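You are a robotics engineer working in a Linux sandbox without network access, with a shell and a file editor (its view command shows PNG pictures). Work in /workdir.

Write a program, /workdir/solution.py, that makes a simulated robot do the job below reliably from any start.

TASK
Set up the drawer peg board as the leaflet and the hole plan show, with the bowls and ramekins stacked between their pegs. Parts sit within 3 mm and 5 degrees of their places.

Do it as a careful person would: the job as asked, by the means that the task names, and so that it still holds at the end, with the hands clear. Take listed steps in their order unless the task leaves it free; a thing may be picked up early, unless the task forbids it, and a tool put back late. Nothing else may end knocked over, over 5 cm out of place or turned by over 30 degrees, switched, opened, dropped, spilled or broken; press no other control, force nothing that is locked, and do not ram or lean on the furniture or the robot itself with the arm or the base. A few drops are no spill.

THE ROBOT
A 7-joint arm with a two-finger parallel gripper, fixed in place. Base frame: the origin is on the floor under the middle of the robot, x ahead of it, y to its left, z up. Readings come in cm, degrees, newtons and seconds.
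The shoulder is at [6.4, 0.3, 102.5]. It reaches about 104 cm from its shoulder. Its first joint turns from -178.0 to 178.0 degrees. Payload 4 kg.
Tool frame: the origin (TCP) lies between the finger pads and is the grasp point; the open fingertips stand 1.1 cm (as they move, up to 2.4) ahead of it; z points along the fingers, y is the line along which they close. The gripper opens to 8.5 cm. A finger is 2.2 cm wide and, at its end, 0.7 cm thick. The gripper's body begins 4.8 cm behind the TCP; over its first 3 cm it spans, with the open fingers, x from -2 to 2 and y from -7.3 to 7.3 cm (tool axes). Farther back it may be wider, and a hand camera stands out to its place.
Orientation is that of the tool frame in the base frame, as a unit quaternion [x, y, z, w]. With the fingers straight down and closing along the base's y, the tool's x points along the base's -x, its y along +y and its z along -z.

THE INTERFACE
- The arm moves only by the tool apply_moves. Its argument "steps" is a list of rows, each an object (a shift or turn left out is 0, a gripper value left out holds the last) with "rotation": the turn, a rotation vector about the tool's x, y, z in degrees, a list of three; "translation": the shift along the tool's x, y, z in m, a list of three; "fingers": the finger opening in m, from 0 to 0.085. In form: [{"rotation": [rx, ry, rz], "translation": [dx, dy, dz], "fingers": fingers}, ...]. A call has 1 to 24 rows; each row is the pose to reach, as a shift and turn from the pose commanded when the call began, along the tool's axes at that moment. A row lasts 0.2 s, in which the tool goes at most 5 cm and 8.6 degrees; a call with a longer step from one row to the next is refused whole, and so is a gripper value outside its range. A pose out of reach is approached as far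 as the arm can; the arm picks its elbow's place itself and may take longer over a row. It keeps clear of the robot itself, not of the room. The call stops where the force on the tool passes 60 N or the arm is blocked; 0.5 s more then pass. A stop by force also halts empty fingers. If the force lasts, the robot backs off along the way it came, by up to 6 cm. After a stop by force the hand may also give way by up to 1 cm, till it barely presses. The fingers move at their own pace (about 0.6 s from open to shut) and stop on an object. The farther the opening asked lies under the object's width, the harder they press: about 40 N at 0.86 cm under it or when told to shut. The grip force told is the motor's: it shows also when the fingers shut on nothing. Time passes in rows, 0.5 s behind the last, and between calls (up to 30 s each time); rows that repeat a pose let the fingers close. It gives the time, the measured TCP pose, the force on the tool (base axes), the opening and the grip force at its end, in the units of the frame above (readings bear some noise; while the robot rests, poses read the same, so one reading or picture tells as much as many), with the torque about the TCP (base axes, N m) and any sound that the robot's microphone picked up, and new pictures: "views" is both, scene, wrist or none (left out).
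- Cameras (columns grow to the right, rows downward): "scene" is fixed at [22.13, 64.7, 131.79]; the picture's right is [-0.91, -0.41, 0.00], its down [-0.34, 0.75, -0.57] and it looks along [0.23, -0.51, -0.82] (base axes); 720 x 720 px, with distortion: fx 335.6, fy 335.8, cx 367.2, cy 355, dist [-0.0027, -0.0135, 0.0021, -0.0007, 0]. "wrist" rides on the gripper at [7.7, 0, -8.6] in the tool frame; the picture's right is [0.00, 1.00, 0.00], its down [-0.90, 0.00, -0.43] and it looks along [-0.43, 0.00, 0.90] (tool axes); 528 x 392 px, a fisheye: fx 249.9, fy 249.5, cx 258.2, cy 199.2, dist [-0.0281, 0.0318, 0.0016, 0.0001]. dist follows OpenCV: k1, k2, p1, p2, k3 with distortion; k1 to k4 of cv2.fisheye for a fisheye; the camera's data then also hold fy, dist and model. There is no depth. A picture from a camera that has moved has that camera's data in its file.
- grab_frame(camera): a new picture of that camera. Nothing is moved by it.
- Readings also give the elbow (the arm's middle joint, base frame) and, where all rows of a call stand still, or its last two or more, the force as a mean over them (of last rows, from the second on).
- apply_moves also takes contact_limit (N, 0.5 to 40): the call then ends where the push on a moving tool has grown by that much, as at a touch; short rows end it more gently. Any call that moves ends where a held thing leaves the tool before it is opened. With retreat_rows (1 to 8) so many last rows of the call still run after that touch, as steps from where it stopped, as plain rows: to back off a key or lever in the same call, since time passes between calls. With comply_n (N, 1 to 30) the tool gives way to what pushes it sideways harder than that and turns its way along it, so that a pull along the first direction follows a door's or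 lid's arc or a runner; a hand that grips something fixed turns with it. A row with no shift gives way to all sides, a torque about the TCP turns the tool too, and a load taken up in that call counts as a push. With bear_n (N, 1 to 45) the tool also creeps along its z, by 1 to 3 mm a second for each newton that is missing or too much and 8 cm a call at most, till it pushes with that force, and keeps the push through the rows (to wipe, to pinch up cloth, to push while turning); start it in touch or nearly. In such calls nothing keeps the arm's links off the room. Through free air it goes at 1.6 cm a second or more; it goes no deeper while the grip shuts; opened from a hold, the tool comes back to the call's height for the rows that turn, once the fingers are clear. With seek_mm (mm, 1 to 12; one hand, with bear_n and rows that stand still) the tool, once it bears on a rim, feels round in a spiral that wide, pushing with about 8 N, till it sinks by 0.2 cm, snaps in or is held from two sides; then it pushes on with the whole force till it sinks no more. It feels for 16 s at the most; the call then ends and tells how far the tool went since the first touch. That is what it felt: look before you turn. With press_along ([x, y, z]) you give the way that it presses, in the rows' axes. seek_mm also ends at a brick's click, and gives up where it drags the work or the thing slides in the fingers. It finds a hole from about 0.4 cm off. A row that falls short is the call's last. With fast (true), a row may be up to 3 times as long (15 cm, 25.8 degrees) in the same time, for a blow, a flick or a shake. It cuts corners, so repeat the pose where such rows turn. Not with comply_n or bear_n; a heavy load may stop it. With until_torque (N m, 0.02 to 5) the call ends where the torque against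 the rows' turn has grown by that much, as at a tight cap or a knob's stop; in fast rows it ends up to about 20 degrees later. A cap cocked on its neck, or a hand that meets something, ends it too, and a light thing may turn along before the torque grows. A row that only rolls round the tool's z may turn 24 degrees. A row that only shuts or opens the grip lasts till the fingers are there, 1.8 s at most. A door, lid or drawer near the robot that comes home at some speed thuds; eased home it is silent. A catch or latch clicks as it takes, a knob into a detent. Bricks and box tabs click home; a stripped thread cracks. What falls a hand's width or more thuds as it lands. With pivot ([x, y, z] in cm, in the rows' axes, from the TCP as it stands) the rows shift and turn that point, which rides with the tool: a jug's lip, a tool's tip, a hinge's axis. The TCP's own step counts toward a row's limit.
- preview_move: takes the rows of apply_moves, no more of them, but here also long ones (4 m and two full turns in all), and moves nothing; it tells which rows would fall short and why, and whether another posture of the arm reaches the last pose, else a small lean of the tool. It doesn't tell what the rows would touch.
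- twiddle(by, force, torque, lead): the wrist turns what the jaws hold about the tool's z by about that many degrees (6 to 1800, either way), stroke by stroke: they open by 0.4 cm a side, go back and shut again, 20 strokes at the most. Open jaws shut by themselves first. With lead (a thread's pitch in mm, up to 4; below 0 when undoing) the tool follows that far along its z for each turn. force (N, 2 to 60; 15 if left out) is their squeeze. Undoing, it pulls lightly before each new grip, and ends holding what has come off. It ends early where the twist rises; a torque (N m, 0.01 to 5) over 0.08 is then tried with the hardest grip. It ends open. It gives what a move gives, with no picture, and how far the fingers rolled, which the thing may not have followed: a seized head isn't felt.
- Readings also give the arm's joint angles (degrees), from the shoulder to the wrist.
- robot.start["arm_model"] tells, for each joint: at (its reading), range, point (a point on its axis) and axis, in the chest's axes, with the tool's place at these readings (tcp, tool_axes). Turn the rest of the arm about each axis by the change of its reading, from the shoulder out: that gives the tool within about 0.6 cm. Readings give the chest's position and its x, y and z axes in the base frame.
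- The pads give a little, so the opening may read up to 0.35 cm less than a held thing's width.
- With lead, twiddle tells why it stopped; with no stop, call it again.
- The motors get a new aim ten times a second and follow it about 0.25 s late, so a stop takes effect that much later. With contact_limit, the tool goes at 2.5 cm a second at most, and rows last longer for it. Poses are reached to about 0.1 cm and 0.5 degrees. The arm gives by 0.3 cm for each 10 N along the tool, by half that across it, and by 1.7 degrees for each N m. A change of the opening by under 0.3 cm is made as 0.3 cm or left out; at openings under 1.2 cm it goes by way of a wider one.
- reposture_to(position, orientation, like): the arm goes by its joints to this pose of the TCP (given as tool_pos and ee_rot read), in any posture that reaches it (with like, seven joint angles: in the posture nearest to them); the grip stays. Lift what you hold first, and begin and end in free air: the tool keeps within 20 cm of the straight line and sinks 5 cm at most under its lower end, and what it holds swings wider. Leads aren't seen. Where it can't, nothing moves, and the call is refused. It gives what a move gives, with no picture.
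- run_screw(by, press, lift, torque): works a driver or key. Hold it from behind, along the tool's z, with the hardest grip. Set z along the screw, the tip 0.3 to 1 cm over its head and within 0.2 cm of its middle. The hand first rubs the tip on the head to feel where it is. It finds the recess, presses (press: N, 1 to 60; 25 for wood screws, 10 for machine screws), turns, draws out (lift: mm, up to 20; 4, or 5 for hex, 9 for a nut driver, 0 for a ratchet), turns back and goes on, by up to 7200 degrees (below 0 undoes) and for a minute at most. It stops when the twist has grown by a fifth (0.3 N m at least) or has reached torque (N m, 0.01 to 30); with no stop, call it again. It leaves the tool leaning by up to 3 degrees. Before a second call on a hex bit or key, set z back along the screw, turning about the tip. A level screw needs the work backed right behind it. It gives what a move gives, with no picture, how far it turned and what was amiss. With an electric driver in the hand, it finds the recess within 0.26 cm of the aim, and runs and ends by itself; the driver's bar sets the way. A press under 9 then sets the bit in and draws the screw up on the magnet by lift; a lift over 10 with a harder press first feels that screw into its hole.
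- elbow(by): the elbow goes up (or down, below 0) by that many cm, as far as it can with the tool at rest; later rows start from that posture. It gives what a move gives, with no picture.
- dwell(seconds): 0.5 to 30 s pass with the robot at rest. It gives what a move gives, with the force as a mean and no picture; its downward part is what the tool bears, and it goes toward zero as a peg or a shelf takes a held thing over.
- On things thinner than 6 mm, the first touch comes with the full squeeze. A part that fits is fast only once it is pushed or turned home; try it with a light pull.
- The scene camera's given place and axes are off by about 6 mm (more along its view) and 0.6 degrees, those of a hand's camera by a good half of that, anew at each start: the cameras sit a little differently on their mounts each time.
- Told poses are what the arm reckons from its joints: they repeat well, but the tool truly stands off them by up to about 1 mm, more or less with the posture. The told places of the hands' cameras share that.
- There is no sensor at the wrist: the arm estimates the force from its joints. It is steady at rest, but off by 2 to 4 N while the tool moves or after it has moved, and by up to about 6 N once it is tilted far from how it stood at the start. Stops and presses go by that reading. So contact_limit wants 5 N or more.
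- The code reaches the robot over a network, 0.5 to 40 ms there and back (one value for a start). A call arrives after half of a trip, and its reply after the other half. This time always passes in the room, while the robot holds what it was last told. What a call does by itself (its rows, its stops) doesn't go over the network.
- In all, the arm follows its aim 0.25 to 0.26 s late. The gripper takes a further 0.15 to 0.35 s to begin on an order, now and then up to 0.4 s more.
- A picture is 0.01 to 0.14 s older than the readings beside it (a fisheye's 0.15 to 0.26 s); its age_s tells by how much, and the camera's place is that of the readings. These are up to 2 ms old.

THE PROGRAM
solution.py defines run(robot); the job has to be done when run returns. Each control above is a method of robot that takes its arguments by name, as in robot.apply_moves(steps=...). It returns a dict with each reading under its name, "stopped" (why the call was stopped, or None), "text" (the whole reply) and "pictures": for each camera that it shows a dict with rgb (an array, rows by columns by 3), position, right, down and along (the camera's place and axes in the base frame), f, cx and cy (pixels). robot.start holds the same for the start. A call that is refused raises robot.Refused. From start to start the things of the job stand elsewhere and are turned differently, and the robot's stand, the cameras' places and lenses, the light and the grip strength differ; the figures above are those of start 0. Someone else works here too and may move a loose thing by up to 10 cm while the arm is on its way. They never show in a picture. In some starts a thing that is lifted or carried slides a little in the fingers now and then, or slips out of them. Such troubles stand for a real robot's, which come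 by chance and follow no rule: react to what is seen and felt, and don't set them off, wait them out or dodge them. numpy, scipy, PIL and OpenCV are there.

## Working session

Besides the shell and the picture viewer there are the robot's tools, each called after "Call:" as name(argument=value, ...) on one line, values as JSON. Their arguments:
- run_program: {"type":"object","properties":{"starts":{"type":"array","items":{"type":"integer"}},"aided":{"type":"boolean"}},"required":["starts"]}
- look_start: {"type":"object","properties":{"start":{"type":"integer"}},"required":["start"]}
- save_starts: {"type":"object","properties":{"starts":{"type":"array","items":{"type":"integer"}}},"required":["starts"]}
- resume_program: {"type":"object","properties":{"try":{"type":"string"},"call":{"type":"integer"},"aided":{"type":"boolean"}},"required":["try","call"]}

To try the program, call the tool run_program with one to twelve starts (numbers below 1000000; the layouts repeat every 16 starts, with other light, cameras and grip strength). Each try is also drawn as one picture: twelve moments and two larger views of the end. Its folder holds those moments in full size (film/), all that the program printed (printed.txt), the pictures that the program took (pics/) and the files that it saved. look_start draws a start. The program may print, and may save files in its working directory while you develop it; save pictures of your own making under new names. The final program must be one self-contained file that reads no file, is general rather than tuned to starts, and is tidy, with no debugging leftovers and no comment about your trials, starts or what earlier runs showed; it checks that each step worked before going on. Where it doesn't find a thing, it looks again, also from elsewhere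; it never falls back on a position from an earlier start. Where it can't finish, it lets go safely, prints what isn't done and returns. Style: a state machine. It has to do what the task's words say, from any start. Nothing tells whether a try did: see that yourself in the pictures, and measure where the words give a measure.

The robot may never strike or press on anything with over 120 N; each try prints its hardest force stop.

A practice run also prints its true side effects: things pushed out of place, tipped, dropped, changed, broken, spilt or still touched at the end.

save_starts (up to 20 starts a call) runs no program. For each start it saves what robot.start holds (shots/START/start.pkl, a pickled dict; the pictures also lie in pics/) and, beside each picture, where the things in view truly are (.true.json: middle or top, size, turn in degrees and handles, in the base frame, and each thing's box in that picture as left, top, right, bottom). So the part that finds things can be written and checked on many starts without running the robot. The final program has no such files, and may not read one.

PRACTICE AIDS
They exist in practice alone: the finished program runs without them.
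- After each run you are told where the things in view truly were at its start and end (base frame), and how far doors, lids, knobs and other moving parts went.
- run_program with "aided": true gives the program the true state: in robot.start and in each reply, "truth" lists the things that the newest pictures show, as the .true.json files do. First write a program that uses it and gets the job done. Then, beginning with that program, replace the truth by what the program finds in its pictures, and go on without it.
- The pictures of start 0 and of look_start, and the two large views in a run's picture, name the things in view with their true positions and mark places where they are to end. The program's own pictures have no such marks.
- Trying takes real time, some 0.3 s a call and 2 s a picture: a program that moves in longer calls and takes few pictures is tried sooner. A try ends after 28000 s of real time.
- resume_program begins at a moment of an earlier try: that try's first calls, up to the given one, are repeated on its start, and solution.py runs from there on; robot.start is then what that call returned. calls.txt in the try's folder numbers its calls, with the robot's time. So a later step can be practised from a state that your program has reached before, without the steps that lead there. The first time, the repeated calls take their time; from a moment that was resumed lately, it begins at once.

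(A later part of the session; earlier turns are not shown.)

```bash
cd /workdir && ls && wc -l src/*.py dev/*.py && cat build.sh && cat src/10_geometry.py src/20_board.py src/25_hand.py
```

```text
build.sh
dev
old
pics
runs
shots
solution.py
src
start0
tmp
   177 src/10_geometry.py
   117 src/20_board.py
    54 src/25_hand.py
    46 src/30_colour.py
   195 src/35_parts.py
    68 src/40_find.py
    24 src/45_stereo.py
   132 src/48_survey.py
   119 src/50_arm.py
   120 src/60_room.py
   232 src/70_plan.py
   602 src/80_job.py
    40 dev/base.py
    30 dev/e1.py
    56 dev/e2.py
    46 dev/e3.py
    93 dev/e4.py
    75 dev/e5.py
    82 dev/e6.py
    12 dev/e7.py
    38 dev/head.py
    47 dev/wrap.py
  2405 total
#!/bin/bash
# usage: build.sh [dev files...]
cd /workdir; cat src/*.py "$@" dev/wrap.py > solution.py; python3 -c "import ast;ast.parse(open('solution.py').read())"
from collections import Counter
from copy import copy
from enum import Enum, auto
from functools import lru_cache
from typing import NamedTuple

import cv2
import numpy as np
from scipy.optimize import least_squares
from scipy.spatial import Delaunay, cKDTree
from scipy.spatial.transform import Rotation

UP = np.array([0.0, 0.0, 1.0])
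PITCH = 4.0
HOLE_RADIUS = 0.43
GRID = np.array([[PITCH * (c - 4), PITCH * (r - 2), 0.0] for r in range(5) for c in range(9)])
DOTS = GRID + 0.06 * UP


def turn(axis, degrees):
    return spin(np.radians(degrees) * np.eye(3)["xyz".index(axis)])


def spin(rotation_vector):
    return cv2.Rodrigues(np.asarray(rotation_vector, float))[0]


def unit(v):
    return v / np.linalg.norm(v, axis=-1, keepdims=True)


def dot(a, b):
    return (a * b).sum(-1, keepdims=True)


def circle(normal, count):
    """Unit vectors all round, square to the normal."""
    a = unit(np.cross(normal, [0.6, 0.8, 0.0] if abs(normal[2]) > 0.3 else UP))
    angle = np.arange(count) * 2 * np.pi / count
    return np.outer(np.cos(angle), a) + np.outer(np.sin(angle), np.cross(normal, a))


def wrap(degrees):
    return (degrees + 180.0) % 360.0 - 180.0


def heading(v):
    return float(np.degrees(np.arctan2(v[1], v[0])))


def flat_distance(a, b):
    return float(np.hypot(a[0] - b[0], a[1] - b[1]))


def angle_between(a, b):
    return float(np.degrees(np.arccos(np.clip((np.trace(a.T @ b) - 1) / 2, -1, 1))))


def righting(direction, wanted):
    """The smallest turn that brings one direction onto another."""
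    axis = np.cross(direction, wanted)
    size = np.linalg.norm(axis)
    return spin(axis / max(size, 1e-9) * np.arctan2(size, direction @ wanted))


def between(path, step):
    """Poses at most `step` cm and 7.5 degrees apart along a path of poses, slowing down at each of them."""
    poses = []
    for (position, axes), (goal, goal_axes) in zip(path, path[1:]):
        swing = Rotation.from_matrix(axes.T @ goal_axes).as_rotvec()
        count = int(max(np.linalg.norm(goal - position) / step, np.degrees(np.linalg.norm(swing)) / 7.5) + 0.999)
        pace = np.array([0.5, *np.ones(count - 1), 0.5, 0.0] if count > 1 else [1.0, 0.0])
        poses += [(position + part * (goal - position), axes @ spin(part * swing)) for part in np.cumsum(pace) / pace.sum()]
    return poses


def hand_axes(facing, pitch=0.0, roll=0.0):
    """Tool axes with the fingers down and the camera on the side of the compass angle `facing`.

    A pitch swings the fingertips toward the camera's side, a roll toward the tool's +y.
    """
    return turn("z", facing) @ np.diag([1.0, -1.0, -1.0]) @ turn("y", pitch) @ turn("x", -roll)


class View:
    """A picture with its camera; `mount` corrects the told place (turn and shift in camera axes)."""

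    def __init__(self, picture, mount=np.zeros(6)):
        self.picture = picture
        self.rgb = np.asarray(picture["rgb"], np.float32)
        u, _, vt = np.linalg.svd(np.array([picture["right"], picture["down"], picture["along"]], float).T)
        self.told_axes = u @ vt
        self.told_place = np.array(picture["position"], float)
        self.focal = np.array([picture["f"], picture.get("fy", picture["f"])], float)
        self.middle = np.array([picture["cx"], picture["cy"]], float)
        self.dist = np.zeros(5)
        told = np.asarray(picture.get("dist", []), float)
        self.dist[:len(told)] = told
        self.fisheye = picture.get("model") == "fisheye"
        self.clear = np.ones(self.rgb.shape[:2], np.uint8)
        self.set_mount(mount)

    def set_mount(self, mount):
        self.axes = self.told_axes @ spin(mount[:3])
        self.place = self.told_place + self.told_axes @ mount[3:]

    def project(self, points):
        c = (np.asarray(points, float) - self.place) @ self.axes
        k = self.dist
        if self.fisheye:
            r = np.maximum(np.hypot(c[..., 0], c[..., 1]), 1e-9)
            t = np.minimum(np.arctan2(r, c[..., 2]), 1.6)
            t2 = t * t
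            plane = c[..., :2] * (t * (1 + t2 * (k[0] + t2 * (k[1] + t2 * (k[2] + t2 * k[3])))) / r)[..., None]
        else:
            plane = c[..., :2] / np.maximum(c[..., 2:], 1e-3)
            x, y = plane[..., 0], plane[..., 1]
            r2 = np.minimum(x * x + y * y, 3.0)
            gain = 1 + r2 * (k[0] + r2 * (k[1] + r2 * k[4]))
            x, y = np.clip(x, -3, 3), np.clip(y, -3, 3)
            plane = np.stack([x * gain + 2 * k[2] * x * y + k[3] * (r2 + 2 * x * x),
                              y * gain + 2 * k[3] * x * y + k[2] * (r2 + 2 * y * y)], -1)
        return plane * self.focal + self.middle

    def at_pixels(self, image, pixels):
        """Values of an image of this view at these pixels, and which of them are in clear sight."""
        shape = pixels.shape[:-1]
        grid = np.clip(pixels, -9, 9999).astype(np.float32).reshape(-1, shape[-1], 2)
        values = cv2.remap(image, grid, None, cv2.INTER_LINEAR, borderMode=cv2.BORDER_REPLICATE)
        seen = cv2.remap(self.clear, grid, None, cv2.INTER_NEAREST) > 0
        return values.reshape(shape + image.shape[2:]), seen.reshape(shape)

    def at(self, image, points):
        return self.at_pixels(image, self.project(points))


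class Board:
    """The peg board: the top of its middle hole, and the heading from column 1 to column 9."""

    def __init__(self, centre, yaw):
        self.centre = np.array(centre, float)
        self.yaw = float(yaw)
        self.axes = turn("z", yaw)

    def point(self, local):
        return self.centre + np.asarray(local, float) @ self.axes.T

    def local(self, points):
        return (np.asarray(points, float) - self.centre) @ self.axes

    def hole(self, name):
        return self.point(GRID[9 * "ABCDE".index(name[0]) + int(name[1]) - 1])


def plane_points(centre, axes, half_size, per_cm):
    """A raster of points on a level plane."""
    u, v = (np.arange(-int(h * per_cm), int(h * per_cm) + 1) / per_cm for h in half_size)
    return centre + u[None, :, None] * axes[:, 0] + v[:, None, None] * axes[:, 1]


def measure_holes(view, board):
    """Indices and exact pixels of those holes that show cleanly near where `board` puts them."""
    patch = plane_points(np.zeros(3), np.eye(3), (0.9, 0.9), 15)
    reach = np.hypot(patch[..., 0], patch[..., 1])
    ring = (reach > 0.66) & (reach < 0.86)
    spots = board.point(DOTS)
    red = np.ascontiguousarray(view.rgb[..., 0])
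    for window in (0.9, 0.75, 0.65, 0.65):
        values, seen = view.at(red, spots[:, None, None] + patch)
        wood = np.maximum(np.median(values[:, ring], axis=1), 1.0)[:, None, None]
        dark = np.clip((0.85 * wood - values) / (0.55 * wood), 0, 1) * (reach < window)
        area = dark.sum((1, 2))
        spots = spots + (dark[..., None] * patch).sum((1, 2)) / np.maximum(area, 1e-6)[:, None]
    radius = np.sqrt(area / np.pi) / 15
    clean = (values[:, ring] < 0.62 * wood[:, 0]).mean(1) < 0.03
    good = seen.all((1, 2)) & clean & (wood[:, 0, 0] > 45) & (np.abs(radius - HOLE_RADIUS) < 0.1)
    return np.flatnonzero(good), view.project(spots[good])


def dark_dots(view, centre, half_size):
    """Places of hole-sized dark dots on a bright ground, taken to lie level with `centre`."""
    points = plane_points(centre, np.eye(3), (half_size, half_size), 5)
    red, seen = view.at(np.ascontiguousarray(view.rgb[..., 0]), points)
    core = cv2.GaussianBlur(red, (0, 0), 1.0)
    ring = np.zeros((11, 11), np.uint8)
    cv2.circle(ring, (5, 5), 5, 1, 1)
    ground = cv2.erode(cv2.GaussianBlur(red, (0, 0), 0.7), ring)
    lowest = core <= cv2.erode(core, np.ones((7, 7), np.uint8))
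    return points[lowest & seen & (core < 0.86 * ground) & (ground > 50)]


def grow_lattice(dots, seed):
    """Dots that continue a square cross of neighbours round the seed, and their lattice indices."""
    offsets = dots[:, :2] - dots[seed, :2]
    length = np.hypot(*offsets.T)
    near = offsets[(length > 0.75 * PITCH) & (length < 1.3 * PITCH)]
    for a in near:
        cross = np.array([[-a[1], a[0]], -a])
        gaps = np.linalg.norm(near[None] - cross[:, None], axis=2)
        if gaps.min(1).max() > 0.6:
            continue
        basis, origin = np.array([a, near[gaps[0].argmin()]]), np.zeros(2)
        for reach in (1, 2, 4, 8, 8):
            exact = (offsets - origin) @ np.linalg.inv(basis)
            index = np.round(exact)
            member = (np.abs(exact - index).max(1) < 0.13) & (np.abs(index).max(1) <= reach)
            design = np.column_stack([index[member], np.ones(member.sum())])
            if np.linalg.matrix_rank(design) < 3:
                return None
            solved = np.linalg.lstsq(design, offsets[member], rcond=None)[0]
            basis, origin = solved[:2], solved[2]
            if np.linalg.det(basis) < 0.4 * PITCH ** 2:
                return None
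        return np.flatnonzero(member), index[member].astype(int)
    return None


def fit_board(view, board, holes, pixels, free_height):
    """The board that best explains these hole pixels, and the median misfit in pixels."""
    def moved(x):
        return Board(board.centre + [x[0], x[1], x[3] if free_height else 0.0], board.yaw + x[2])

    fit = least_squares(lambda x: (view.project(moved(x).point(DOTS[holes])) - pixels).ravel(),
                        np.zeros(3 + free_height), loss="soft_l1", f_scale=0.5)
    return moved(fit.x), float(np.median(np.hypot(*fit.fun.reshape(-1, 2).T)))


def outline_fit(view, board):
    """How well the green front edge and the bare wood at the other edges agree with `board`."""
    run = np.linspace(-1, 1, 25)
    front = np.column_stack([17 * run, 0 * run - 10.3, 0 * run])
    others = np.concatenate([np.column_stack([17 * run, 0 * run + 10.0, 0 * run]),
                             np.column_stack([0 * run - 18.0, 8 * run, 0 * run]),
                             np.column_stack([0 * run + 18.0, 8 * run, 0 * run])])
    colours, seen = view.at(view.rgb, board.point(front))
    green = seen & (colours[:, 1] > 1.05 * colours[:, 0])
    colours, seen = view.at(view.rgb, board.point(others))
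    inner, _ = view.at(view.rgb, board.point(GRID[:8] + [2, 6, 0]))
    wood = np.median(inner[:, 2] / (inner[:, 0] + 1))
    foreign = seen & (colours[:, 2] / (colours[:, 0] + 1) > wood + 0.17) & (colours[:, 0] > 50)
    return green.mean() - foreign.mean()


def find_board(view, around, half_size, least=14):
    """Searches a picture for the grid of holes; gives the board and its count of holes, or None."""
    dots = dark_dots(view, around, half_size)
    spent = np.zeros(len(dots), bool)
    found = []
    for seed in range(len(dots)):
        lattice = None if spent[seed] else grow_lattice(dots, seed)
        if lattice is None or len(lattice[0]) < least:
            continue
        members, index = lattice
        spent[members] = True
        windows = []
        for _ in range(4):
            index = np.column_stack([index[:, 1], -index[:, 0]])
            for column in range(index[:, 0].min() - 4, index[:, 0].max()):
                for row in range(index[:, 1].min() - 2, index[:, 1].max()):
                    cell = index - [column, row]
                    inside = (cell >= 0).all(1) & (cell < [9, 5]).all(1)
                    windows.append((inside.sum(), members[inside], cell[inside] @ [1, 9]))
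        most = max(w[0] for w in windows)
        for count, member, holes in windows:
            if count < max(least, most - 1):
                continue
            seen, model = dots[member, 0] + 1j * dots[member, 1], GRID[holes, 0] + 1j * GRID[holes, 1]
            yaw = np.angle(np.vdot(model - model.mean(), seen - seen.mean()))
            centre = seen.mean() - np.exp(1j * yaw) * model.mean()
            board = Board([centre.real, centre.imag, around[2]], np.degrees(yaw))
            board, misfit = fit_board(view, board, holes, view.project(dots[member]), True)
            if misfit < 1.6:
                found.append((count + 10 * outline_fit(view, board), board, count))
    if not found:
        return None
    return max(found, key=lambda f: f[0])[1:]


def fit_mount(sights, board, mount=None):
    """Fits the board, and the camera's mount unless it is given, to the holes seen in several views.

    `sights` holds for each view the indices and pixels of its holes. Gives mount, board and misfit in pixels.
    """
    def unpacked(x):
        return x[4:] if mount is None else mount, Board(board.centre + x[:3], board.yaw + x[3])

    def misfit(x):
        trial_mount, trial_board = unpacked(x)
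        for view, _, _ in sights:
            view.set_mount(trial_mount)
        return np.concatenate([(view.project(trial_board.point(DOTS[holes])) - pixels).ravel() for view, holes, pixels in sights])

    x = least_squares(misfit, np.zeros(10 if mount is None else 4), loss="soft_l1", f_scale=0.3).x
    return *unpacked(x), float(np.percentile(np.abs(misfit(x)), 80))


WIDE = 8.5


def fingertip_reach(opening):
    """How far the fingertips stand ahead of the TCP; they swing forward as they close."""
    return np.sqrt(5.75 ** 2 - (opening / 2 - 0.57) ** 2) - 3.3


def finger_parts(opening):
    """The fingers as prisms along the tool's x: (half width, corners in y and z)."""
    y, z = opening / 2, fingertip_reach(opening)
    driver = np.array([5.5, -6.35]) + opening / 8.5 * np.array([0.7, -2.35])
    one = [(1.1, [(y, z), (y + 0.8, z), (y + 0.8, z - 3.75), (y, z - 3.75)]),
           (1.4, [(y, z - 3.6), (y + 1.3, z - 3.3), (y + 3.1, z - 4.7), (y + 3.1, z - 5.7), (y + 0.2, z - 5.7)]),
           (1.95, [(y + 0.05, z - 3.9), (y + 1.2, z - 3.9), (2.0, -8.6), (0.6, -8.6)]),
           (1.4, [(y + 3.1, z - 4.7), driver + [1.0, 0.6], driver + [1.0, -0.7], (2.5, -9.9), (2.0, -8.6),
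                  (y + 1.2, z - 3.9)])]
    return [(half, np.array(corners) * [side, 1]) for half, corners in one for side in (-1, 1)]


def prism_points(half, corners, spacing):
    """Points along all edges of a prism."""
    ring = np.concatenate([np.linspace(a, b, int(np.linalg.norm(b - a) / spacing) + 2)[:-1]
                           for a, b in zip(corners, np.roll(corners, -1, 0))])
    return np.concatenate([np.column_stack([np.full(len(ring), x), ring]) for x in (-half, 0.0, half)])


def mask_hand(view, position, axes, opening):
    """Strikes the hand and the fisheye's black corners from the view's clear sight."""
    rows, columns = np.indices(view.clear.shape)
    view.clear = (np.hypot(columns - view.middle[0], rows - view.middle[1]) < 262).astype(np.uint8)
    hidden = np.zeros_like(view.clear)
    palm = (2.0, np.array([(-3.6, -5.9), (3.6, -5.9), (3.6, -9.5), (-3.6, -9.5)]))
    for half, corners in finger_parts(opening) + [palm]:
        pixels = view.project(position + prism_points(half, corners, 1.0) @ axes.T)
        cv2.fillConvexPoly(hidden, cv2.convexHull(np.round(pixels).astype(np.int32)), 1)
    view.clear[cv2.dilate(hidden, np.ones((3, 3), np.uint8)) > 0] = 0
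    return view


@lru_cache(maxsize=None)
def hand_points(opening, camera):
    """Points all over the fingers, the hand and its camera, in the tool's frame."""
    def block(low, high):
        return np.stack(np.meshgrid(*np.linspace(low, high, 4).T), -1).reshape(-1, 3)

    fingers = [prism_points(half, corners, 0.8) for half, corners in finger_parts(opening)]
    body = [(3.75 if depth < 15 else 4.7) * circle(UP, 18) - depth * UP for depth in np.arange(7.0, 34.0, 2.0)]
    fittings = [block(np.add(camera, [-1.7, -1.6, -2.4]), np.add(camera, [2.2, 1.6, 1.2])),
                block([3.5, -1.2, -12.0], [camera[0], 1.2, -9.5]), block([-5.6, -2.5, -13.0], [-3.0, 2.5, -8.8]),
                block([3.0, -4.5, -20.0], [8.0, 4.5, -15.0])]
    return np.concatenate(fingers + body + fittings)
```

```bash
cd /workdir && cat src/80_job.py
```

```text
class State(Enum):
    FIND_BOARD = auto()
    CALIBRATE = auto()
    SURVEY = auto()
    CHOOSE = auto()
    EXAMINE = auto()
    APPROACH = auto()
    GRASP = auto()
    CARRY = auto()
    INSERT = auto()
    SET_DOWN = auto()
    RELEASE = auto()
    CHECK_PEG = auto()
    CHECK_DISH = auto()
    NUDGE = auto()
    RECOVER = auto()
    GIVE_UP = auto()
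    LET_GO = auto()
    PARK = auto()
    DONE = auto()


HELD_OPENING = {PEG: (1.5, 2.4), BLUE: (0.2, 0.66), TEAL: (0.2, 0.66), RAMEKIN: (4.8, 5.9)}
SURVEY_STOPS = [(-11, -15, 0), (-38, -17, 10), (-33, -6, 30), (0, -4, 35), (31, -6, 30), (33, -12, 10), (11, -15, 0)]
PECKS = 0.13 * np.array([(0, 0), (0, 0), (0, 0), (1, 0), (-1, 0), (0, 1), (0, -1), (2, 0), (-2, 0)])
MOST_SETBACKS = 40
MOST_MISSES = {PEG: len(PECKS), BLUE: 3, TEAL: 3, RAMEKIN: 3}
NEST_DROP = 0.5
NUDGE_FROM = 0.12


class Job:
    """The state machine. Each state is the method of its name, and returns the next state."""

    def __init__(self, robot):
        self.robot = robot
        self.arm = Arm(robot)
        self.room = self.planner = None
        self.mount, self.grey = np.zeros(6), np.ones(3)
        self.slot = self.goal = self.part = self.held = self.stance = None
        self.examined, self.close_views = [], []
        self.checked, self.nudges = {}, Counter()
        self.report = []  # dbg
        self.surveyed = self.trusted = False
        self.surveys = self.fruitless = self.setbacks = self.misses = 0

    def run(self):
        state = State.FIND_BOARD
        while state is not State.DONE:
            self.robot.tag = state.name; dbg("##", state.name, (self.slot[0].name, self.slot[1]) if self.slot else "")  # dbg
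            try:
                state = getattr(self, state.name.lower())()
            except (Halted, self.robot.Refused) as trouble:
                say("   halted:", trouble)  # dbg
                after = {State.GIVE_UP: State.LET_GO, State.LET_GO: State.PARK, State.PARK: State.DONE}
                state = after.get(state) or self.setback(State.RECOVER)

    def setback(self, state):
        """Counts a step that did not work, and gives up when there have been too many."""
        self.setbacks += 1
        say("   setback", self.robot.tag, self.slot and (self.slot[0].name, self.slot[1]), "->", state.name, "call", len(self.robot.log) - 1)  # dbg
        return state if self.setbacks <= MOST_SETBACKS else State.GIVE_UP

    def missed(self, state):
        """Counts a failed attempt with the part in hand; after too many, that part is laid aside."""
        self.misses += 1
        return self.setback(state)

    # Looking and moving

    def view(self):
        arm = self.arm
        return paint(mask_hand(View(arm.reply["pictures"]["wrist"], self.mount), arm.position, arm.axes, arm.opening), self.grey)

    def home(self):
        outward = self.arm.azimuth(self.room.board.centre)
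        return np.array([*(self.arm.shoulder + 42 * turn("z", outward)[:, 0])[:2], self.room.table + 32]), hand_axes(outward)

    def straighten(self):
        """Goes to the home pose in the posture with the elbow up."""
        arm, (position, axes) = self.arm, self.home()
        path = self.planner.path(position, axes, self.held)
        if arm.can_follow(path):
            arm.go(*path)
        elif arm.aim[2] < position[2] - 4:
            inward = unit((position - arm.aim) * [1, 1, 0])
            arm.go(path[0], (np.array([*(arm.aim + 6 * inward)[:2], position[2] - 4]), arm.aim_axes))
        arm.repose(position, axes)

    def travel(self, position, axes):
        """Goes to a pose clear of everything, and gives the view from there."""
        arm = self.arm
        path = self.planner.path(position, axes, self.held)
        if not arm.can_follow(path):
            self.straighten()
            path = self.planner.path(position, axes, self.held)
            if not arm.can_follow(path):
                raise Halted("the pose is out of reach")
        arm.go(*path, picture=True)
        return self.view()

    def look_from(self, position, axes):
        self.arm.go((position, axes), picture=True)
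        return self.view()

    def holds(self):
        low, high = HELD_OPENING[self.held.kind]
        return low < self.arm.opening < high

    def load(self):
        return self.held.carried(self.arm.position, self.arm.axes)

    def track_board(self, view):
        """Measures the board anew; tells whether it is still about where it was."""
        room = self.room
        covers = room.parts() + ([self.load()] if self.held else [])
        view = without(view, covers)
        holes, pixels = measure_holes(view, room.board)
        expected = view.at(view.clear, room.board.point(DOTS))[1].sum()
        if len(holes) >= 6 and np.ptp(GRID[holes], axis=0)[:2].min() > 0:
            board, misfit = fit_board(view, room.board, holes, pixels, True)
            dbg("   board", len(holes), expected, board.centre - room.board.centre, board.yaw - room.board.yaw, misfit)  # dbg
            if misfit > 0.6 or flat_distance(board.centre, room.board.centre) > 0.5:
                return False
            if len(holes) >= 12:
                room.board = board
        return len(holes) >= 0.3 * expected - 2

    def measure_peg(self, view):
        """Measures how the held peg has swung in the fingers; tells whether it could be seen.

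        A picture cannot tell a peg's slide from its swing, so the slide is left to the touch of the pin.
        """
        arm, load = self.arm, self.load()
        grip = arm.position + 1.2 * arm.axes[:, 2]
        swing = np.arange(-14, 14.1, 0.5)
        turns = Rotation.from_rotvec(np.radians(swing)[:, None] * arm.axes[:, 1])
        tops, ups = grip + turns.apply(load.top - grip), turns.apply(load.up)
        best = (peg_clearness(view, tops, ups) - 0.004 * np.abs(swing)).argmax()
        frame = np.column_stack([np.cross(arm.axes[:, 1], -load.up), arm.axes[:, 1], -load.up])
        fitted = fit_part([view], Part(PEG, tops[best], ups[best]), (0, 0.1, 0, 1, 3, 0), frame, grip, 0.2)
        dbg("   load", (fitted.top - load.top) @ arm.axes, np.degrees(np.cross(load.up, fitted.up)) @ arm.axes, fitted.shares, "top", fitted.top, "lean", fitted.lean, truth_near(arm.reply, fitted))  # dbg
        if fitted.share > 0.45:
            self.held = fitted.within(arm.position, arm.axes)
        return fitted.share > 0.45

    def measure_dish(self, view):
        """Measures how far the held dish has slid down between the pads."""
        arm, load = self.arm, self.load()
        view = without(view, [part for part in self.room.parts() if part.kind is load.kind])
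        frame = righting(arm.axes[:, 2], -load.up) @ arm.axes if load.kind is RAMEKIN else arm.axes
        fitted = fit_part([view], load, (0, 0, 0.5, 0, 0, 0), frame)
        dbg("   load", (fitted.top - load.top) @ frame, fitted.shares, "top", fitted.top, "lean", fitted.lean, truth_near(arm.reply, fitted))  # dbg
        if fitted.share > 0.4 and (fitted.top - load.top) @ frame[:, 2] > 0.2:
            say("   slid", self.slot[0].name, round((fitted.top - load.top) @ frame[:, 2], 2), round(fitted.share, 2), len(self.robot.log) - 1)  # dbg
            self.held = fitted.within(arm.position, arm.axes)

    def find_again(self, view):
        """The chosen part as this view shows it, near where it was; or None."""
        part, axes = self.part, self.room.board.axes
        if part.lean > 10:
            self.close_views.append(view)
            fitted = fit_part([without(v, self.standing()) for v in self.close_views], part, ANY_WAY)
            return fitted if fitted.shares[-1].mean() > 0.4 else None
        if part.kind is PEG:
            guesses = standing_pegs(view, part.top, axes, (1.7, 1.7))
        else:
            guesses = [fit_part([view], Part(part.kind, part.top), LEVEL)]
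            if guesses[0].share < 0.6:
                others = [other for other in self.room.parts() if other is not part and other.kind is part.kind]
                guesses = [dish for dish in upright_dishes(view, part.kind, part.top, axes, (12, 12))
                           if all(flat_distance(dish.top, other.top) > part.kind.radius for other in others)]
        guesses = [guess for guess in guesses if guess.share > 0.55]
        return min(guesses, key=lambda guess: flat_distance(guess.top, part.top), default=None)

    def standing(self):
        return [part for part in self.room.parts() if part.kind is PEG and part.lean < 45 and part is not self.part]

    def update_part(self, part):
        self.room.loose = [other for other in self.room.loose if other is not self.part] + [part]
        if any(other is self.part for other in self.examined):
            self.examined.append(part)
        self.part = part

    def destination(self, part):
        """The place for which this part is wanted now; None if it is only in the way."""
        return self.room.place_of(*self.slot) if part.kind is self.slot[0] else None

    def plan_grasp(self):
        """A grasp of the chosen part that leads to its place, or else to a rest from which that can be reached."""
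        place = self.destination(self.part)
        grasp = place and self.planner.direct(self.part, place)
        if grasp:
            return grasp
        for grasp in self.planner.grasps(self.part, direct=False)[:3]:
            if self.planner.relay(self.part.within(grasp.position, grasp.axes), grasp.axes, place, [self.part]):
                return grasp
        return None

    # States

    def find_board(self):
        """Finds the board in the scene camera, if need be with the arm out of the way, or in the hand's camera."""
        arm = self.arm
        ahead = np.array([40.0, 20.0, arm.shoulder[2] - 27])
        arm.shift(max(6.0, arm.shoulder[2] + 4 - arm.aim[2]) * UP)
        for outward in (None, -20, 20, 60, 90):
            if outward is None:
                pictures = self.robot.grab_frame(camera="scene")["pictures"]
            else:
                arm.repose(arm.shoulder + turn("z", outward) @ [44, 0, 6], hand_axes(outward, 25))
                arm.go((arm.aim, arm.aim_axes), picture=True)
                pictures = {**self.robot.grab_frame(camera="scene")["pictures"], **arm.reply["pictures"]}
            for picture in pictures.values():
                found = find_board(View(picture), ahead, 75)
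                if found:
                    self.room = Room(found[0])
                    camera = arm.reply.get("pictures", {}).get("wrist") or self.robot.grab_frame(camera="wrist")["pictures"]["wrist"]
                    self.planner = Planner(arm, self.room, (camera["position"] - arm.position) @ arm.axes)
                    return State.CALIBRATE
        return State.GIVE_UP

    def calibrate(self):
        """Looks at the board's holes from five sides, to learn how the hand's camera really sits."""
        arm, board = self.arm, self.room.board
        arm.fingers = WIDE
        arm.repose(*self.home())
        sights = []
        for local, facing, pitch, roll in (((0, -3, 22), 0, 20, 0), ((4, -3, 14), 90, 0, 0), ((0, -3, 14), 0, 0, 25),
                                           ((-4, -3, 14), -90, 0, 0), ((0, -3, 14), 0, 0, -25)):
            position = board.point(local)
            axes = hand_axes(arm.azimuth(position) + facing, pitch, roll)
            while arm.joints_for(position, axes) is None and flat_distance(position, arm.shoulder) > 40:
                position = position - unit((position - arm.shoulder) * [1, 1, 0])
            view = self.look_from(position, axes)
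            found = find_board(view, board.centre, 30)
            if found:
                board = found[0]
                sights.append((view, *measure_holes(view, board)))
        if len(sights) < 4:
            return self.setback(State.FIND_BOARD)
        self.mount, board, misfit = fit_mount(sights, board)
        dbg("cal", np.degrees(self.mount[:3]), self.mount[3:], misfit); dbg("MOUNT", self.mount.tolist(), board.centre.tolist(), [board.yaw])  # dbg
        if misfit > 0.4:
            return self.setback(State.CALIBRATE)
        self.room.board, self.grey = board, table_grey(sights[0][0], board)
        return State.SURVEY

    def survey(self):
        """Looks over the whole table, each time from slightly other places, and takes stock."""
        arm, room = self.arm, self.room
        arm.fingers = WIDE
        jitter = [(0, 0, 0), (6, 4, -3), (-6, -3, -3), (0, 7, 2)][self.surveys % 4]
        self.surveys += 1
        views, raised = [], []
        for u, v, pitch in SURVEY_STOPS:
            point = room.board.point(np.add([u, v, 33], jitter))
            views.append(self.travel(*self.planner.vantage(point, pitch, -2.5 * (pitch > 5))))
            if pitch > 5:
                views.append(self.look_from(arm.aim + 5 * arm.aim_axes[:, 1], arm.aim_axes))
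                raised.append(raised_points(*views[-2:], room.table))
        if not self.locate_board(best_views(views, Part(BLUE, room.board.centre))):
            return self.setback(State.SURVEY)
        take_stock(views, room)
        in_rack = [part for part in room.loose if part.kind is PEG and room.plate().beside(part.top) > 0]
        if room.rack is None and len(in_rack) >= 3:
            room.note_rack(in_rack)
        room.note_clutter(np.concatenate(raised))
        lost = len(PEG_HOLES) - sum(part.kind is PEG for part in room.parts())
        if lost > 0 and self.surveys > 1:
            room.loose += fallen_pegs(views, room)[:lost]
        if self.surveys == 1:
            room.on_table = np.array([part.top[:2] for part in room.loose]).reshape(-1, 2)
            room.backdrop = [without(view, room.parts()) for view in views] if lost <= 0 else []
        self.surveyed, self.checked = True, {}
        say("survey: seated", len(room.seated), "stacked", list(room.stacked.values()), "loose", "".join(p.kind.name[0].upper() if p.lean < 30 else p.kind.name[0] for p in room.loose))  # dbg
        for p in room.loose: dbg("    ", p.kind.name, room.board.local(p.top), round(p.lean), p.shares.mean(1))  # dbg
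        return State.CHOOSE

    def locate_board(self, views):
        """Finds the board again in views from above, wherever it has got to."""
        room = self.room
        for view in views:
            holes, _ = measure_holes(view, room.board)
            found = find_board(view, room.board.centre, 32, 12)
            if found and found[1] > len(holes) + 6:
                room.board = found[0]
        sights = [(view, *measure_holes(view, room.board)) for view in views]
        if sum(len(holes) for _, holes, _ in sights) < 15:
            return False
        _, room.board, misfit = fit_mount(sights, room.board, self.mount)
        return misfit < 0.5

    def choose(self):
        """Picks the next step of the leaflet and a part for it; whatever lies loose on the board comes first.

        Work ends only on a survey that finds nothing to do.
        """
        room = self.room
        for kind, count in room.stacked.items():
< truncated lines 303-325 >
...has fallen."""
        part, self.arm.fingers = self.part, WIDE
        above = np.array([*part.middle[:2], self.room.ceiling() + 14])
        self.close_views = [self.travel(*self.planner.vantage(above, 20, aside)) for aside in (-5, 5)]
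        views = [without(view, self.standing()) for view in self.close_views]
        if part.kind is PEG:
            part = settle_lying(views, part.middle, heading(part.up))
            ways = [fit_part(views, way, ANY_WAY) for way in (part, part.inverted())]
            marks = [np.nansum([pin_contrast(view, way) for view in views]) + 2 * way.shares[:, :2].mean() for way in ways]
            part = ways[int(np.argmax(marks))]
            dbg("   ends", marks, [w.shares.mean(0) for w in ways], [[pin_contrast(v, w) for v in views] for w in ways])  # dbg
        else:
            part = fit_part(views, part, ANY_WAY)
        say("   examined", self.room.board.local(part.middle), round(part.lean), round(heading(-part.up) - self.room.board.yaw), part.share, truth_near(self.arm.reply, part))  # dbg
        if part.share < 0.5:
            self.room.loose = [other for other in self.room.loose if other is not self.part]
            return self.setback(State.CHOOSE)
        self.examined.append(self.part)
        self.update_part(part)
        return State.CHOOSE

    def approach(self):
        """Goes above the part and then close to it, and makes sure at both places that it has not moved."""
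        arm, hover = self.arm, self.planner.hover(self.stance)
        arm.fingers, self.surveyed = self.stance.opening, False
        view = self.travel(hover, self.stance.axes)
        while True:
            part = self.find_again(view)
            moved = part and part.top - self.part.top
            dbg("   found", moved, part and (part.shares.mean(1), part.top, truth_near(arm.reply, part)))  # dbg
            if part:
                self.update_part(part)
            if part is None or np.linalg.norm(moved) > 0.7:
                say("   moved", self.slot[0].name, moved)  # dbg
                break
            self.stance = self.stance._replace(position=self.stance.position + moved)
            if np.linalg.norm(self.stance.position - arm.aim) < 7:
                return State.GRASP
            if arm.feel(self.stance.position - 3.5 * self.stance.way - arm.aim, 8):
                self.planner.failed.append(self.stance)
                break
            view = self.look_from(arm.aim, arm.aim_axes)
        arm.go((hover, self.stance.axes), step=2.0)
        return self.setback(State.CHOOSE if part else State.SURVEY)

    def grasp(self):
        """Feels its way round the part, shuts the fingers, lifts it and measures how it sits."""
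        arm, stance, room = self.arm, self.stance, self.room
        touched = np.linalg.norm(stance.position - arm.aim) > 4.2 and arm.feel(stance.position - 3.7 * stance.way - arm.aim, 8)
        touched = touched or arm.bring(np.zeros(3), stance.position, 8)
        if not touched or np.linalg.norm(arm.position - stance.position) < 0.35:
            self.held = centred(self.part.within(arm.position, arm.axes))
            arm.grip(0.0)
        if self.held is None or not self.holds():
            self.held = None
            self.planner.failed.append(stance)
            arm.grip(stance.opening)
            arm.go((stance.position - 3 * stance.way, stance.axes), (self.planner.hover(stance), stance.axes))
            return self.setback(State.SURVEY)
        room.loose = [part for part in room.loose if part is not self.part]
        self.goal, self.misses = None, 0
        self.trusted = self.part.kind is PEG or self.part.lean < 4 and self.part.foot[2] < room.board.centre[2] + 0.2
        arm.shift(1.5 * UP, step=1.0)
        arm.go((self.planner.hover(stance._replace(position=arm.aim), self.held), arm.aim_axes))
        return State.CARRY

    def carry(self):
        """Takes the part above its place. One that cannot go there as it is held is taken above a rest instead."""
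        arm, room, planner = self.arm, self.room, self.planner
        place = self.destination(self.held)
        fit = place and self.trusted and self.misses < MOST_MISSES[place.kind]
        self.goal, self.stance = None, fit and planner.placing(self.held, place, arm.aim_axes)
        if not self.stance:
            self.goal = place and planner.relay(self.held, arm.aim_axes, place) or planner.relay(self.held, arm.aim_axes, None)
            if self.goal is None:
                return State.GIVE_UP
            self.stance = planner.placing(self.held, self.goal, arm.aim_axes)
            say("   relay to", room.board.local(self.goal.middle))  # dbg
        view = self.travel(planner.hover(self.stance, self.held), self.stance.axes)
        if self.goal is None and not self.track_board(view) and not self.locate_board([view]):
            return self.missed(State.CARRY)
        if self.held.kind is PEG:
            self.measure_peg(view)
            return State.SET_DOWN if self.goal else State.INSERT
        self.measure_dish(view)
        if self.goal is None and self.held.kind in BOWLS and pinch_depth(self.held) < PINCH_DEPTH - 0.5:
            self.trusted = False
            return self.setback(State.CARRY)
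        return State.SET_DOWN

    def insert(self):
        """Looks at peg and hole from close by, lines the pin up and pushes it home."""
        arm, planner = self.arm, self.planner
        for _ in range(3):
            stance = planner.stance_for(self.held, self.room.place_of(*self.slot), arm.aim_axes)
            if flat_distance(stance.position, arm.aim) > 1.0:
                arm.go((planner.hover(stance, self.held), stance.axes))
            view = self.look_from(stance.position + 4.2 * UP, stance.axes)
            if not self.track_board(view):
                return self.missed(State.CARRY)
            if self.measure_peg(view) and self.load().lean < 1.5:
                break
        hole, tip = self.room.board.hole(self.slot[1]), self.held.foot - PIN * self.held.up
        beside = unit(arm.axes[:, 1] * [1, 1, 0])
        aim = hole + PECKS[self.misses] @ [np.cross(beside, UP), beside]
        touched = arm.bring(tip, aim + 1.0 * UP, 8)
        for height in (0.4, 0.25):
            touched = touched or arm.bring(tip, aim + height * UP, 8, 0.15)
            if flat_distance(arm.position + arm.axes @ tip, aim) < 0.06:
                break
        before = arm.position + arm.axes @ tip - hole  # dbg
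        if not touched:
            arm.feel((hole[2] - PIN - 0.35 - (arm.position + arm.axes @ tip)[2]) * UP, 10, 0.15)
        depth = hole[2] - (arm.position + arm.axes @ tip)[2]
        dbg("   insert from", before, "depth", depth, touched)  # dbg
        if depth > PIN / 2:
            return State.RELEASE
        say("   miss depth", round(depth, 2))  # dbg
        self.held = Part(PEG, self.held.top + min(depth, 0.0) * self.held.up, self.held.up)
        arm.shift(2.5 * UP, step=1.0)
        return self.missed(State.INSERT if self.misses + 1 < MOST_MISSES[PEG] else State.CARRY)

    def set_down(self):
        """Lowers a dish on its stack, or any part on its rest, until it is borne.

        In a nest the outer finger would meet the lower bowl's lip first. There the bowl is let go a little above its
        seat, and a little beyond it, since it swings toward the hand as it sinks.
        """
        arm, planner, held = self.arm, self.planner, self.held
        goal = self.goal or self.room.place_of(*self.slot)
        self.stance = stance = planner.stance_for(held, goal, arm.aim_axes)
        lower = self.checked.get((held.kind, self.slot[1] - 1)) if self.goal is None else None
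        aim = goal.top - 0.1 * UP
        if lower and held.kind in BOWLS:
            drop = max(0.15, NEST_DROP - 1.9 * (PINCH_DEPTH - pinch_depth(held)))
            aim = goal.top + drop * (UP + 0.59 * unit(stance.way * [1, 1, 0]))
        elif lower:
            aim = aim + self.misses / 2 * (lower.top - goal.top) * [1, 1, 0]
        arm.go((planner.hover(stance, held), stance.axes))
        touched = arm.bring(held.top, goal.top + 2.2 * UP, 7)
        for height in (0.9, 0.4, 0.0):
            touched = touched or arm.bring(held.top, aim + height * UP, 6, 0.15)
        gap = self.load().top - aim
        dbg("   set down at", gap @ self.room.board.axes, touched, "way", unit(stance.way * [1, 1, 1e-6]) @ self.room.board.axes)  # dbg
        if gap[2] < (0.45 if lower else 1.0) or self.misses > MOST_MISSES[held.kind] + 2:
            return State.RELEASE
        if gap[2] > 1.0:
            self.planner.failed.append(stance)
        arm.go((planner.hover(stance, held), stance.axes), step=2.0)
        return self.missed(State.CARRY)

    def release(self):
        """Lets go and draws back."""
        arm, room, (kind, slot) = self.arm, self.room, self.slot
        part = self.goal or room.place_of(kind, slot)
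        stance = self.planner.stance_for(self.held, part, arm.aim_axes)._replace(position=arm.position)
        self.held = None
        arm.grip(stance.opening)
        arm.shift(-3 * stance.way, step=1.2)
        if self.goal:
            room.loose.append(part)
        elif kind is PEG:
            room.seated.add(slot)
        else:
            room.stacked[kind] += 1
        hover = self.planner.hover(stance)
        arm.go((np.array([*hover[:2], max(hover[2], part.top[2] + 5.5)]), arm.aim_axes), picture=kind is PEG)
        if self.goal:
            return State.SURVEY if self.misses else State.CHOOSE
        return State.CHECK_PEG if kind is PEG else State.CHECK_DISH

    def check_peg(self):
        """Makes sure that the peg stands upright and all the way down in its hole."""
        place = self.room.place_of(*self.slot)
        seen = fit_part([self.view()], place, (0.3, 0.3, 0.3, 1, 1, 0))
        dbg("   placed", self.slot[1], (seen.top - place.top) @ self.room.board.axes, seen.lean, seen.shares.mean(0), truth_near(self.arm.reply, seen))  # dbg
        if seen.share < 0.5 or np.linalg.norm(seen.top - place.top) > 0.5:
            return self.setback(State.SURVEY)
        return State.CHOOSE

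    def check_dish(self):
        """Measures the top dish of a stack from above. It is nudged if a little off, and taken again if cocked."""
        room, (kind, level) = self.room, self.slot
        view = self.travel(*self.planner.vantage(room.place_of(kind, level).top + (9 + 2 * kind.radius) * UP, 15))
        self.track_board(view)
        place = room.place_of(kind, level)
        seen = fit_part([view], place, (0.7, 0.7, 0.5, 0, 0, 0))
        dbg("   placed", level, (seen.top - place.top) @ room.board.axes, seen.shares.mean(0), truth_near(self.arm.reply, seen))  # dbg
        self.report.append(f"{kind.name[0]}{level}:" + ",".join(f"{100 * x:.0f}" for x in (seen.top - place.top) @ room.board.axes))  # dbg
        if seen.share < 0.5 and not self.surveyed or abs(seen.top[2] - place.top[2]) > 0.8 and not self.surveyed:
            return self.setback(State.SURVEY)
        off = flat_distance(seen.top, place.top)
        if seen.share < 0.5 or seen.top[2] - place.top[2] > 0.25 or off > 0.8:
            room.stacked[kind] -= 1
            room.loose.append(seen)
            return self.setback(State.CHOOSE)
        self.part = Part(kind, [*seen.top[:2], place.top[2]])
        if off > (0.26 if kind is RAMEKIN and level else NUDGE_FROM) and self.nudges[self.slot] < 4:
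            return State.NUDGE
        self.checked[self.slot] = self.part
        return State.CHOOSE

    def nudge(self):
        """Pushes the top dish of a stack toward its place, with one pad against the rim."""
        arm = self.arm
        self.nudges[self.slot] += 1
        plan = self.planner.nudge(self.part, self.room.place_of(*self.slot))
        if plan is None:
            return self.setback(State.CHECK_DISH)
        self.stance, push = plan
        arm.fingers = self.stance.opening
        self.travel(self.planner.hover(self.stance), self.stance.axes)
        tcp = np.zeros(3)
        touched = arm.bring(tcp, self.stance.position + 1.0 * UP, 7) or arm.bring(tcp, self.stance.position, 7, 0.25)
        for _ in range(3):
            short = (self.stance.position + push - arm.position) @ unit(push)
            if not touched and short > 0.03:
                touched = arm.feel(0.85 * short * unit(push), 7, 0.08)
        dbg("   nudged", push @ self.room.board.axes, "short", (self.stance.position + push - arm.position) @ unit(push), touched)  # dbg
        arm.go((self.stance.position, self.stance.axes), (self.planner.hover(self.stance), self.stance.axes), step=1.5)
        if touched:
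            self.planner.failed.append(self.stance)
        return State.CHECK_DISH

    def recover(self):
        """After a move that was cut short: rises, and goes on with the part in hand or with a new survey."""
        arm = self.arm
        if self.room is None:
            return State.FIND_BOARD
        slipped = self.held and not self.holds()
        if slipped:
            self.held = None
        elif self.stance:
            self.planner.failed.append(self.stance)
        self.stance = None
        here = Stance(arm.aim, arm.aim_axes, max(arm.opening, 0.0), -UP)
        arm.go((self.planner.hover(here, self.held), arm.aim_axes), step=2.0)
        if not slipped:
            self.straighten()
        if self.held:
            self.misses += 1
            return State.CARRY
        return State.SURVEY if self.surveys else State.CALIBRATE

    def give_up(self):
        """Takes what the hand still holds above a free spot."""
        if not self.held or not self.holds():
            self.held = None
            return State.PARK
        rest = self.planner.relay(self.held, self.arm.aim_axes, None)
        if rest:
            stance = self.planner.placing(self.held, rest, self.arm.aim_axes)
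            self.travel(self.planner.hover(stance, self.held), stance.axes)
        return State.LET_GO

    def let_go(self):
        """Lowers the held part until something bears it, and opens the fingers."""
        arm = self.arm
        arm.feel((self.room.table - self.load().surface()[:, 2].min()) * UP, 6)
        arm.grip(LET_GO[self.held.kind])
        self.held = None
        arm.shift(10 * UP, step=2.0)
        return State.PARK

    def park(self):
        """Takes the hand out of the way and tells how the job stands."""
        if self.room is None:
            print("Not done: the peg board was not found.")
            return State.DONE
        for k in range(0, len(self.report), 10): say(*self.report[k:k + 10])  # dbg
        undone = [f"peg in {slot}" if kind is PEG else f"{kind.name} {slot + 1}" for kind, slot in self.room.missing()]
        print("Not done: " + ", ".join(undone) + "." if undone else "The peg board is set up.")
        self.arm.go(*self.planner.path(*self.home(), self.held))
        return State.DONE


def run(robot):
    Job(robot).run()
```

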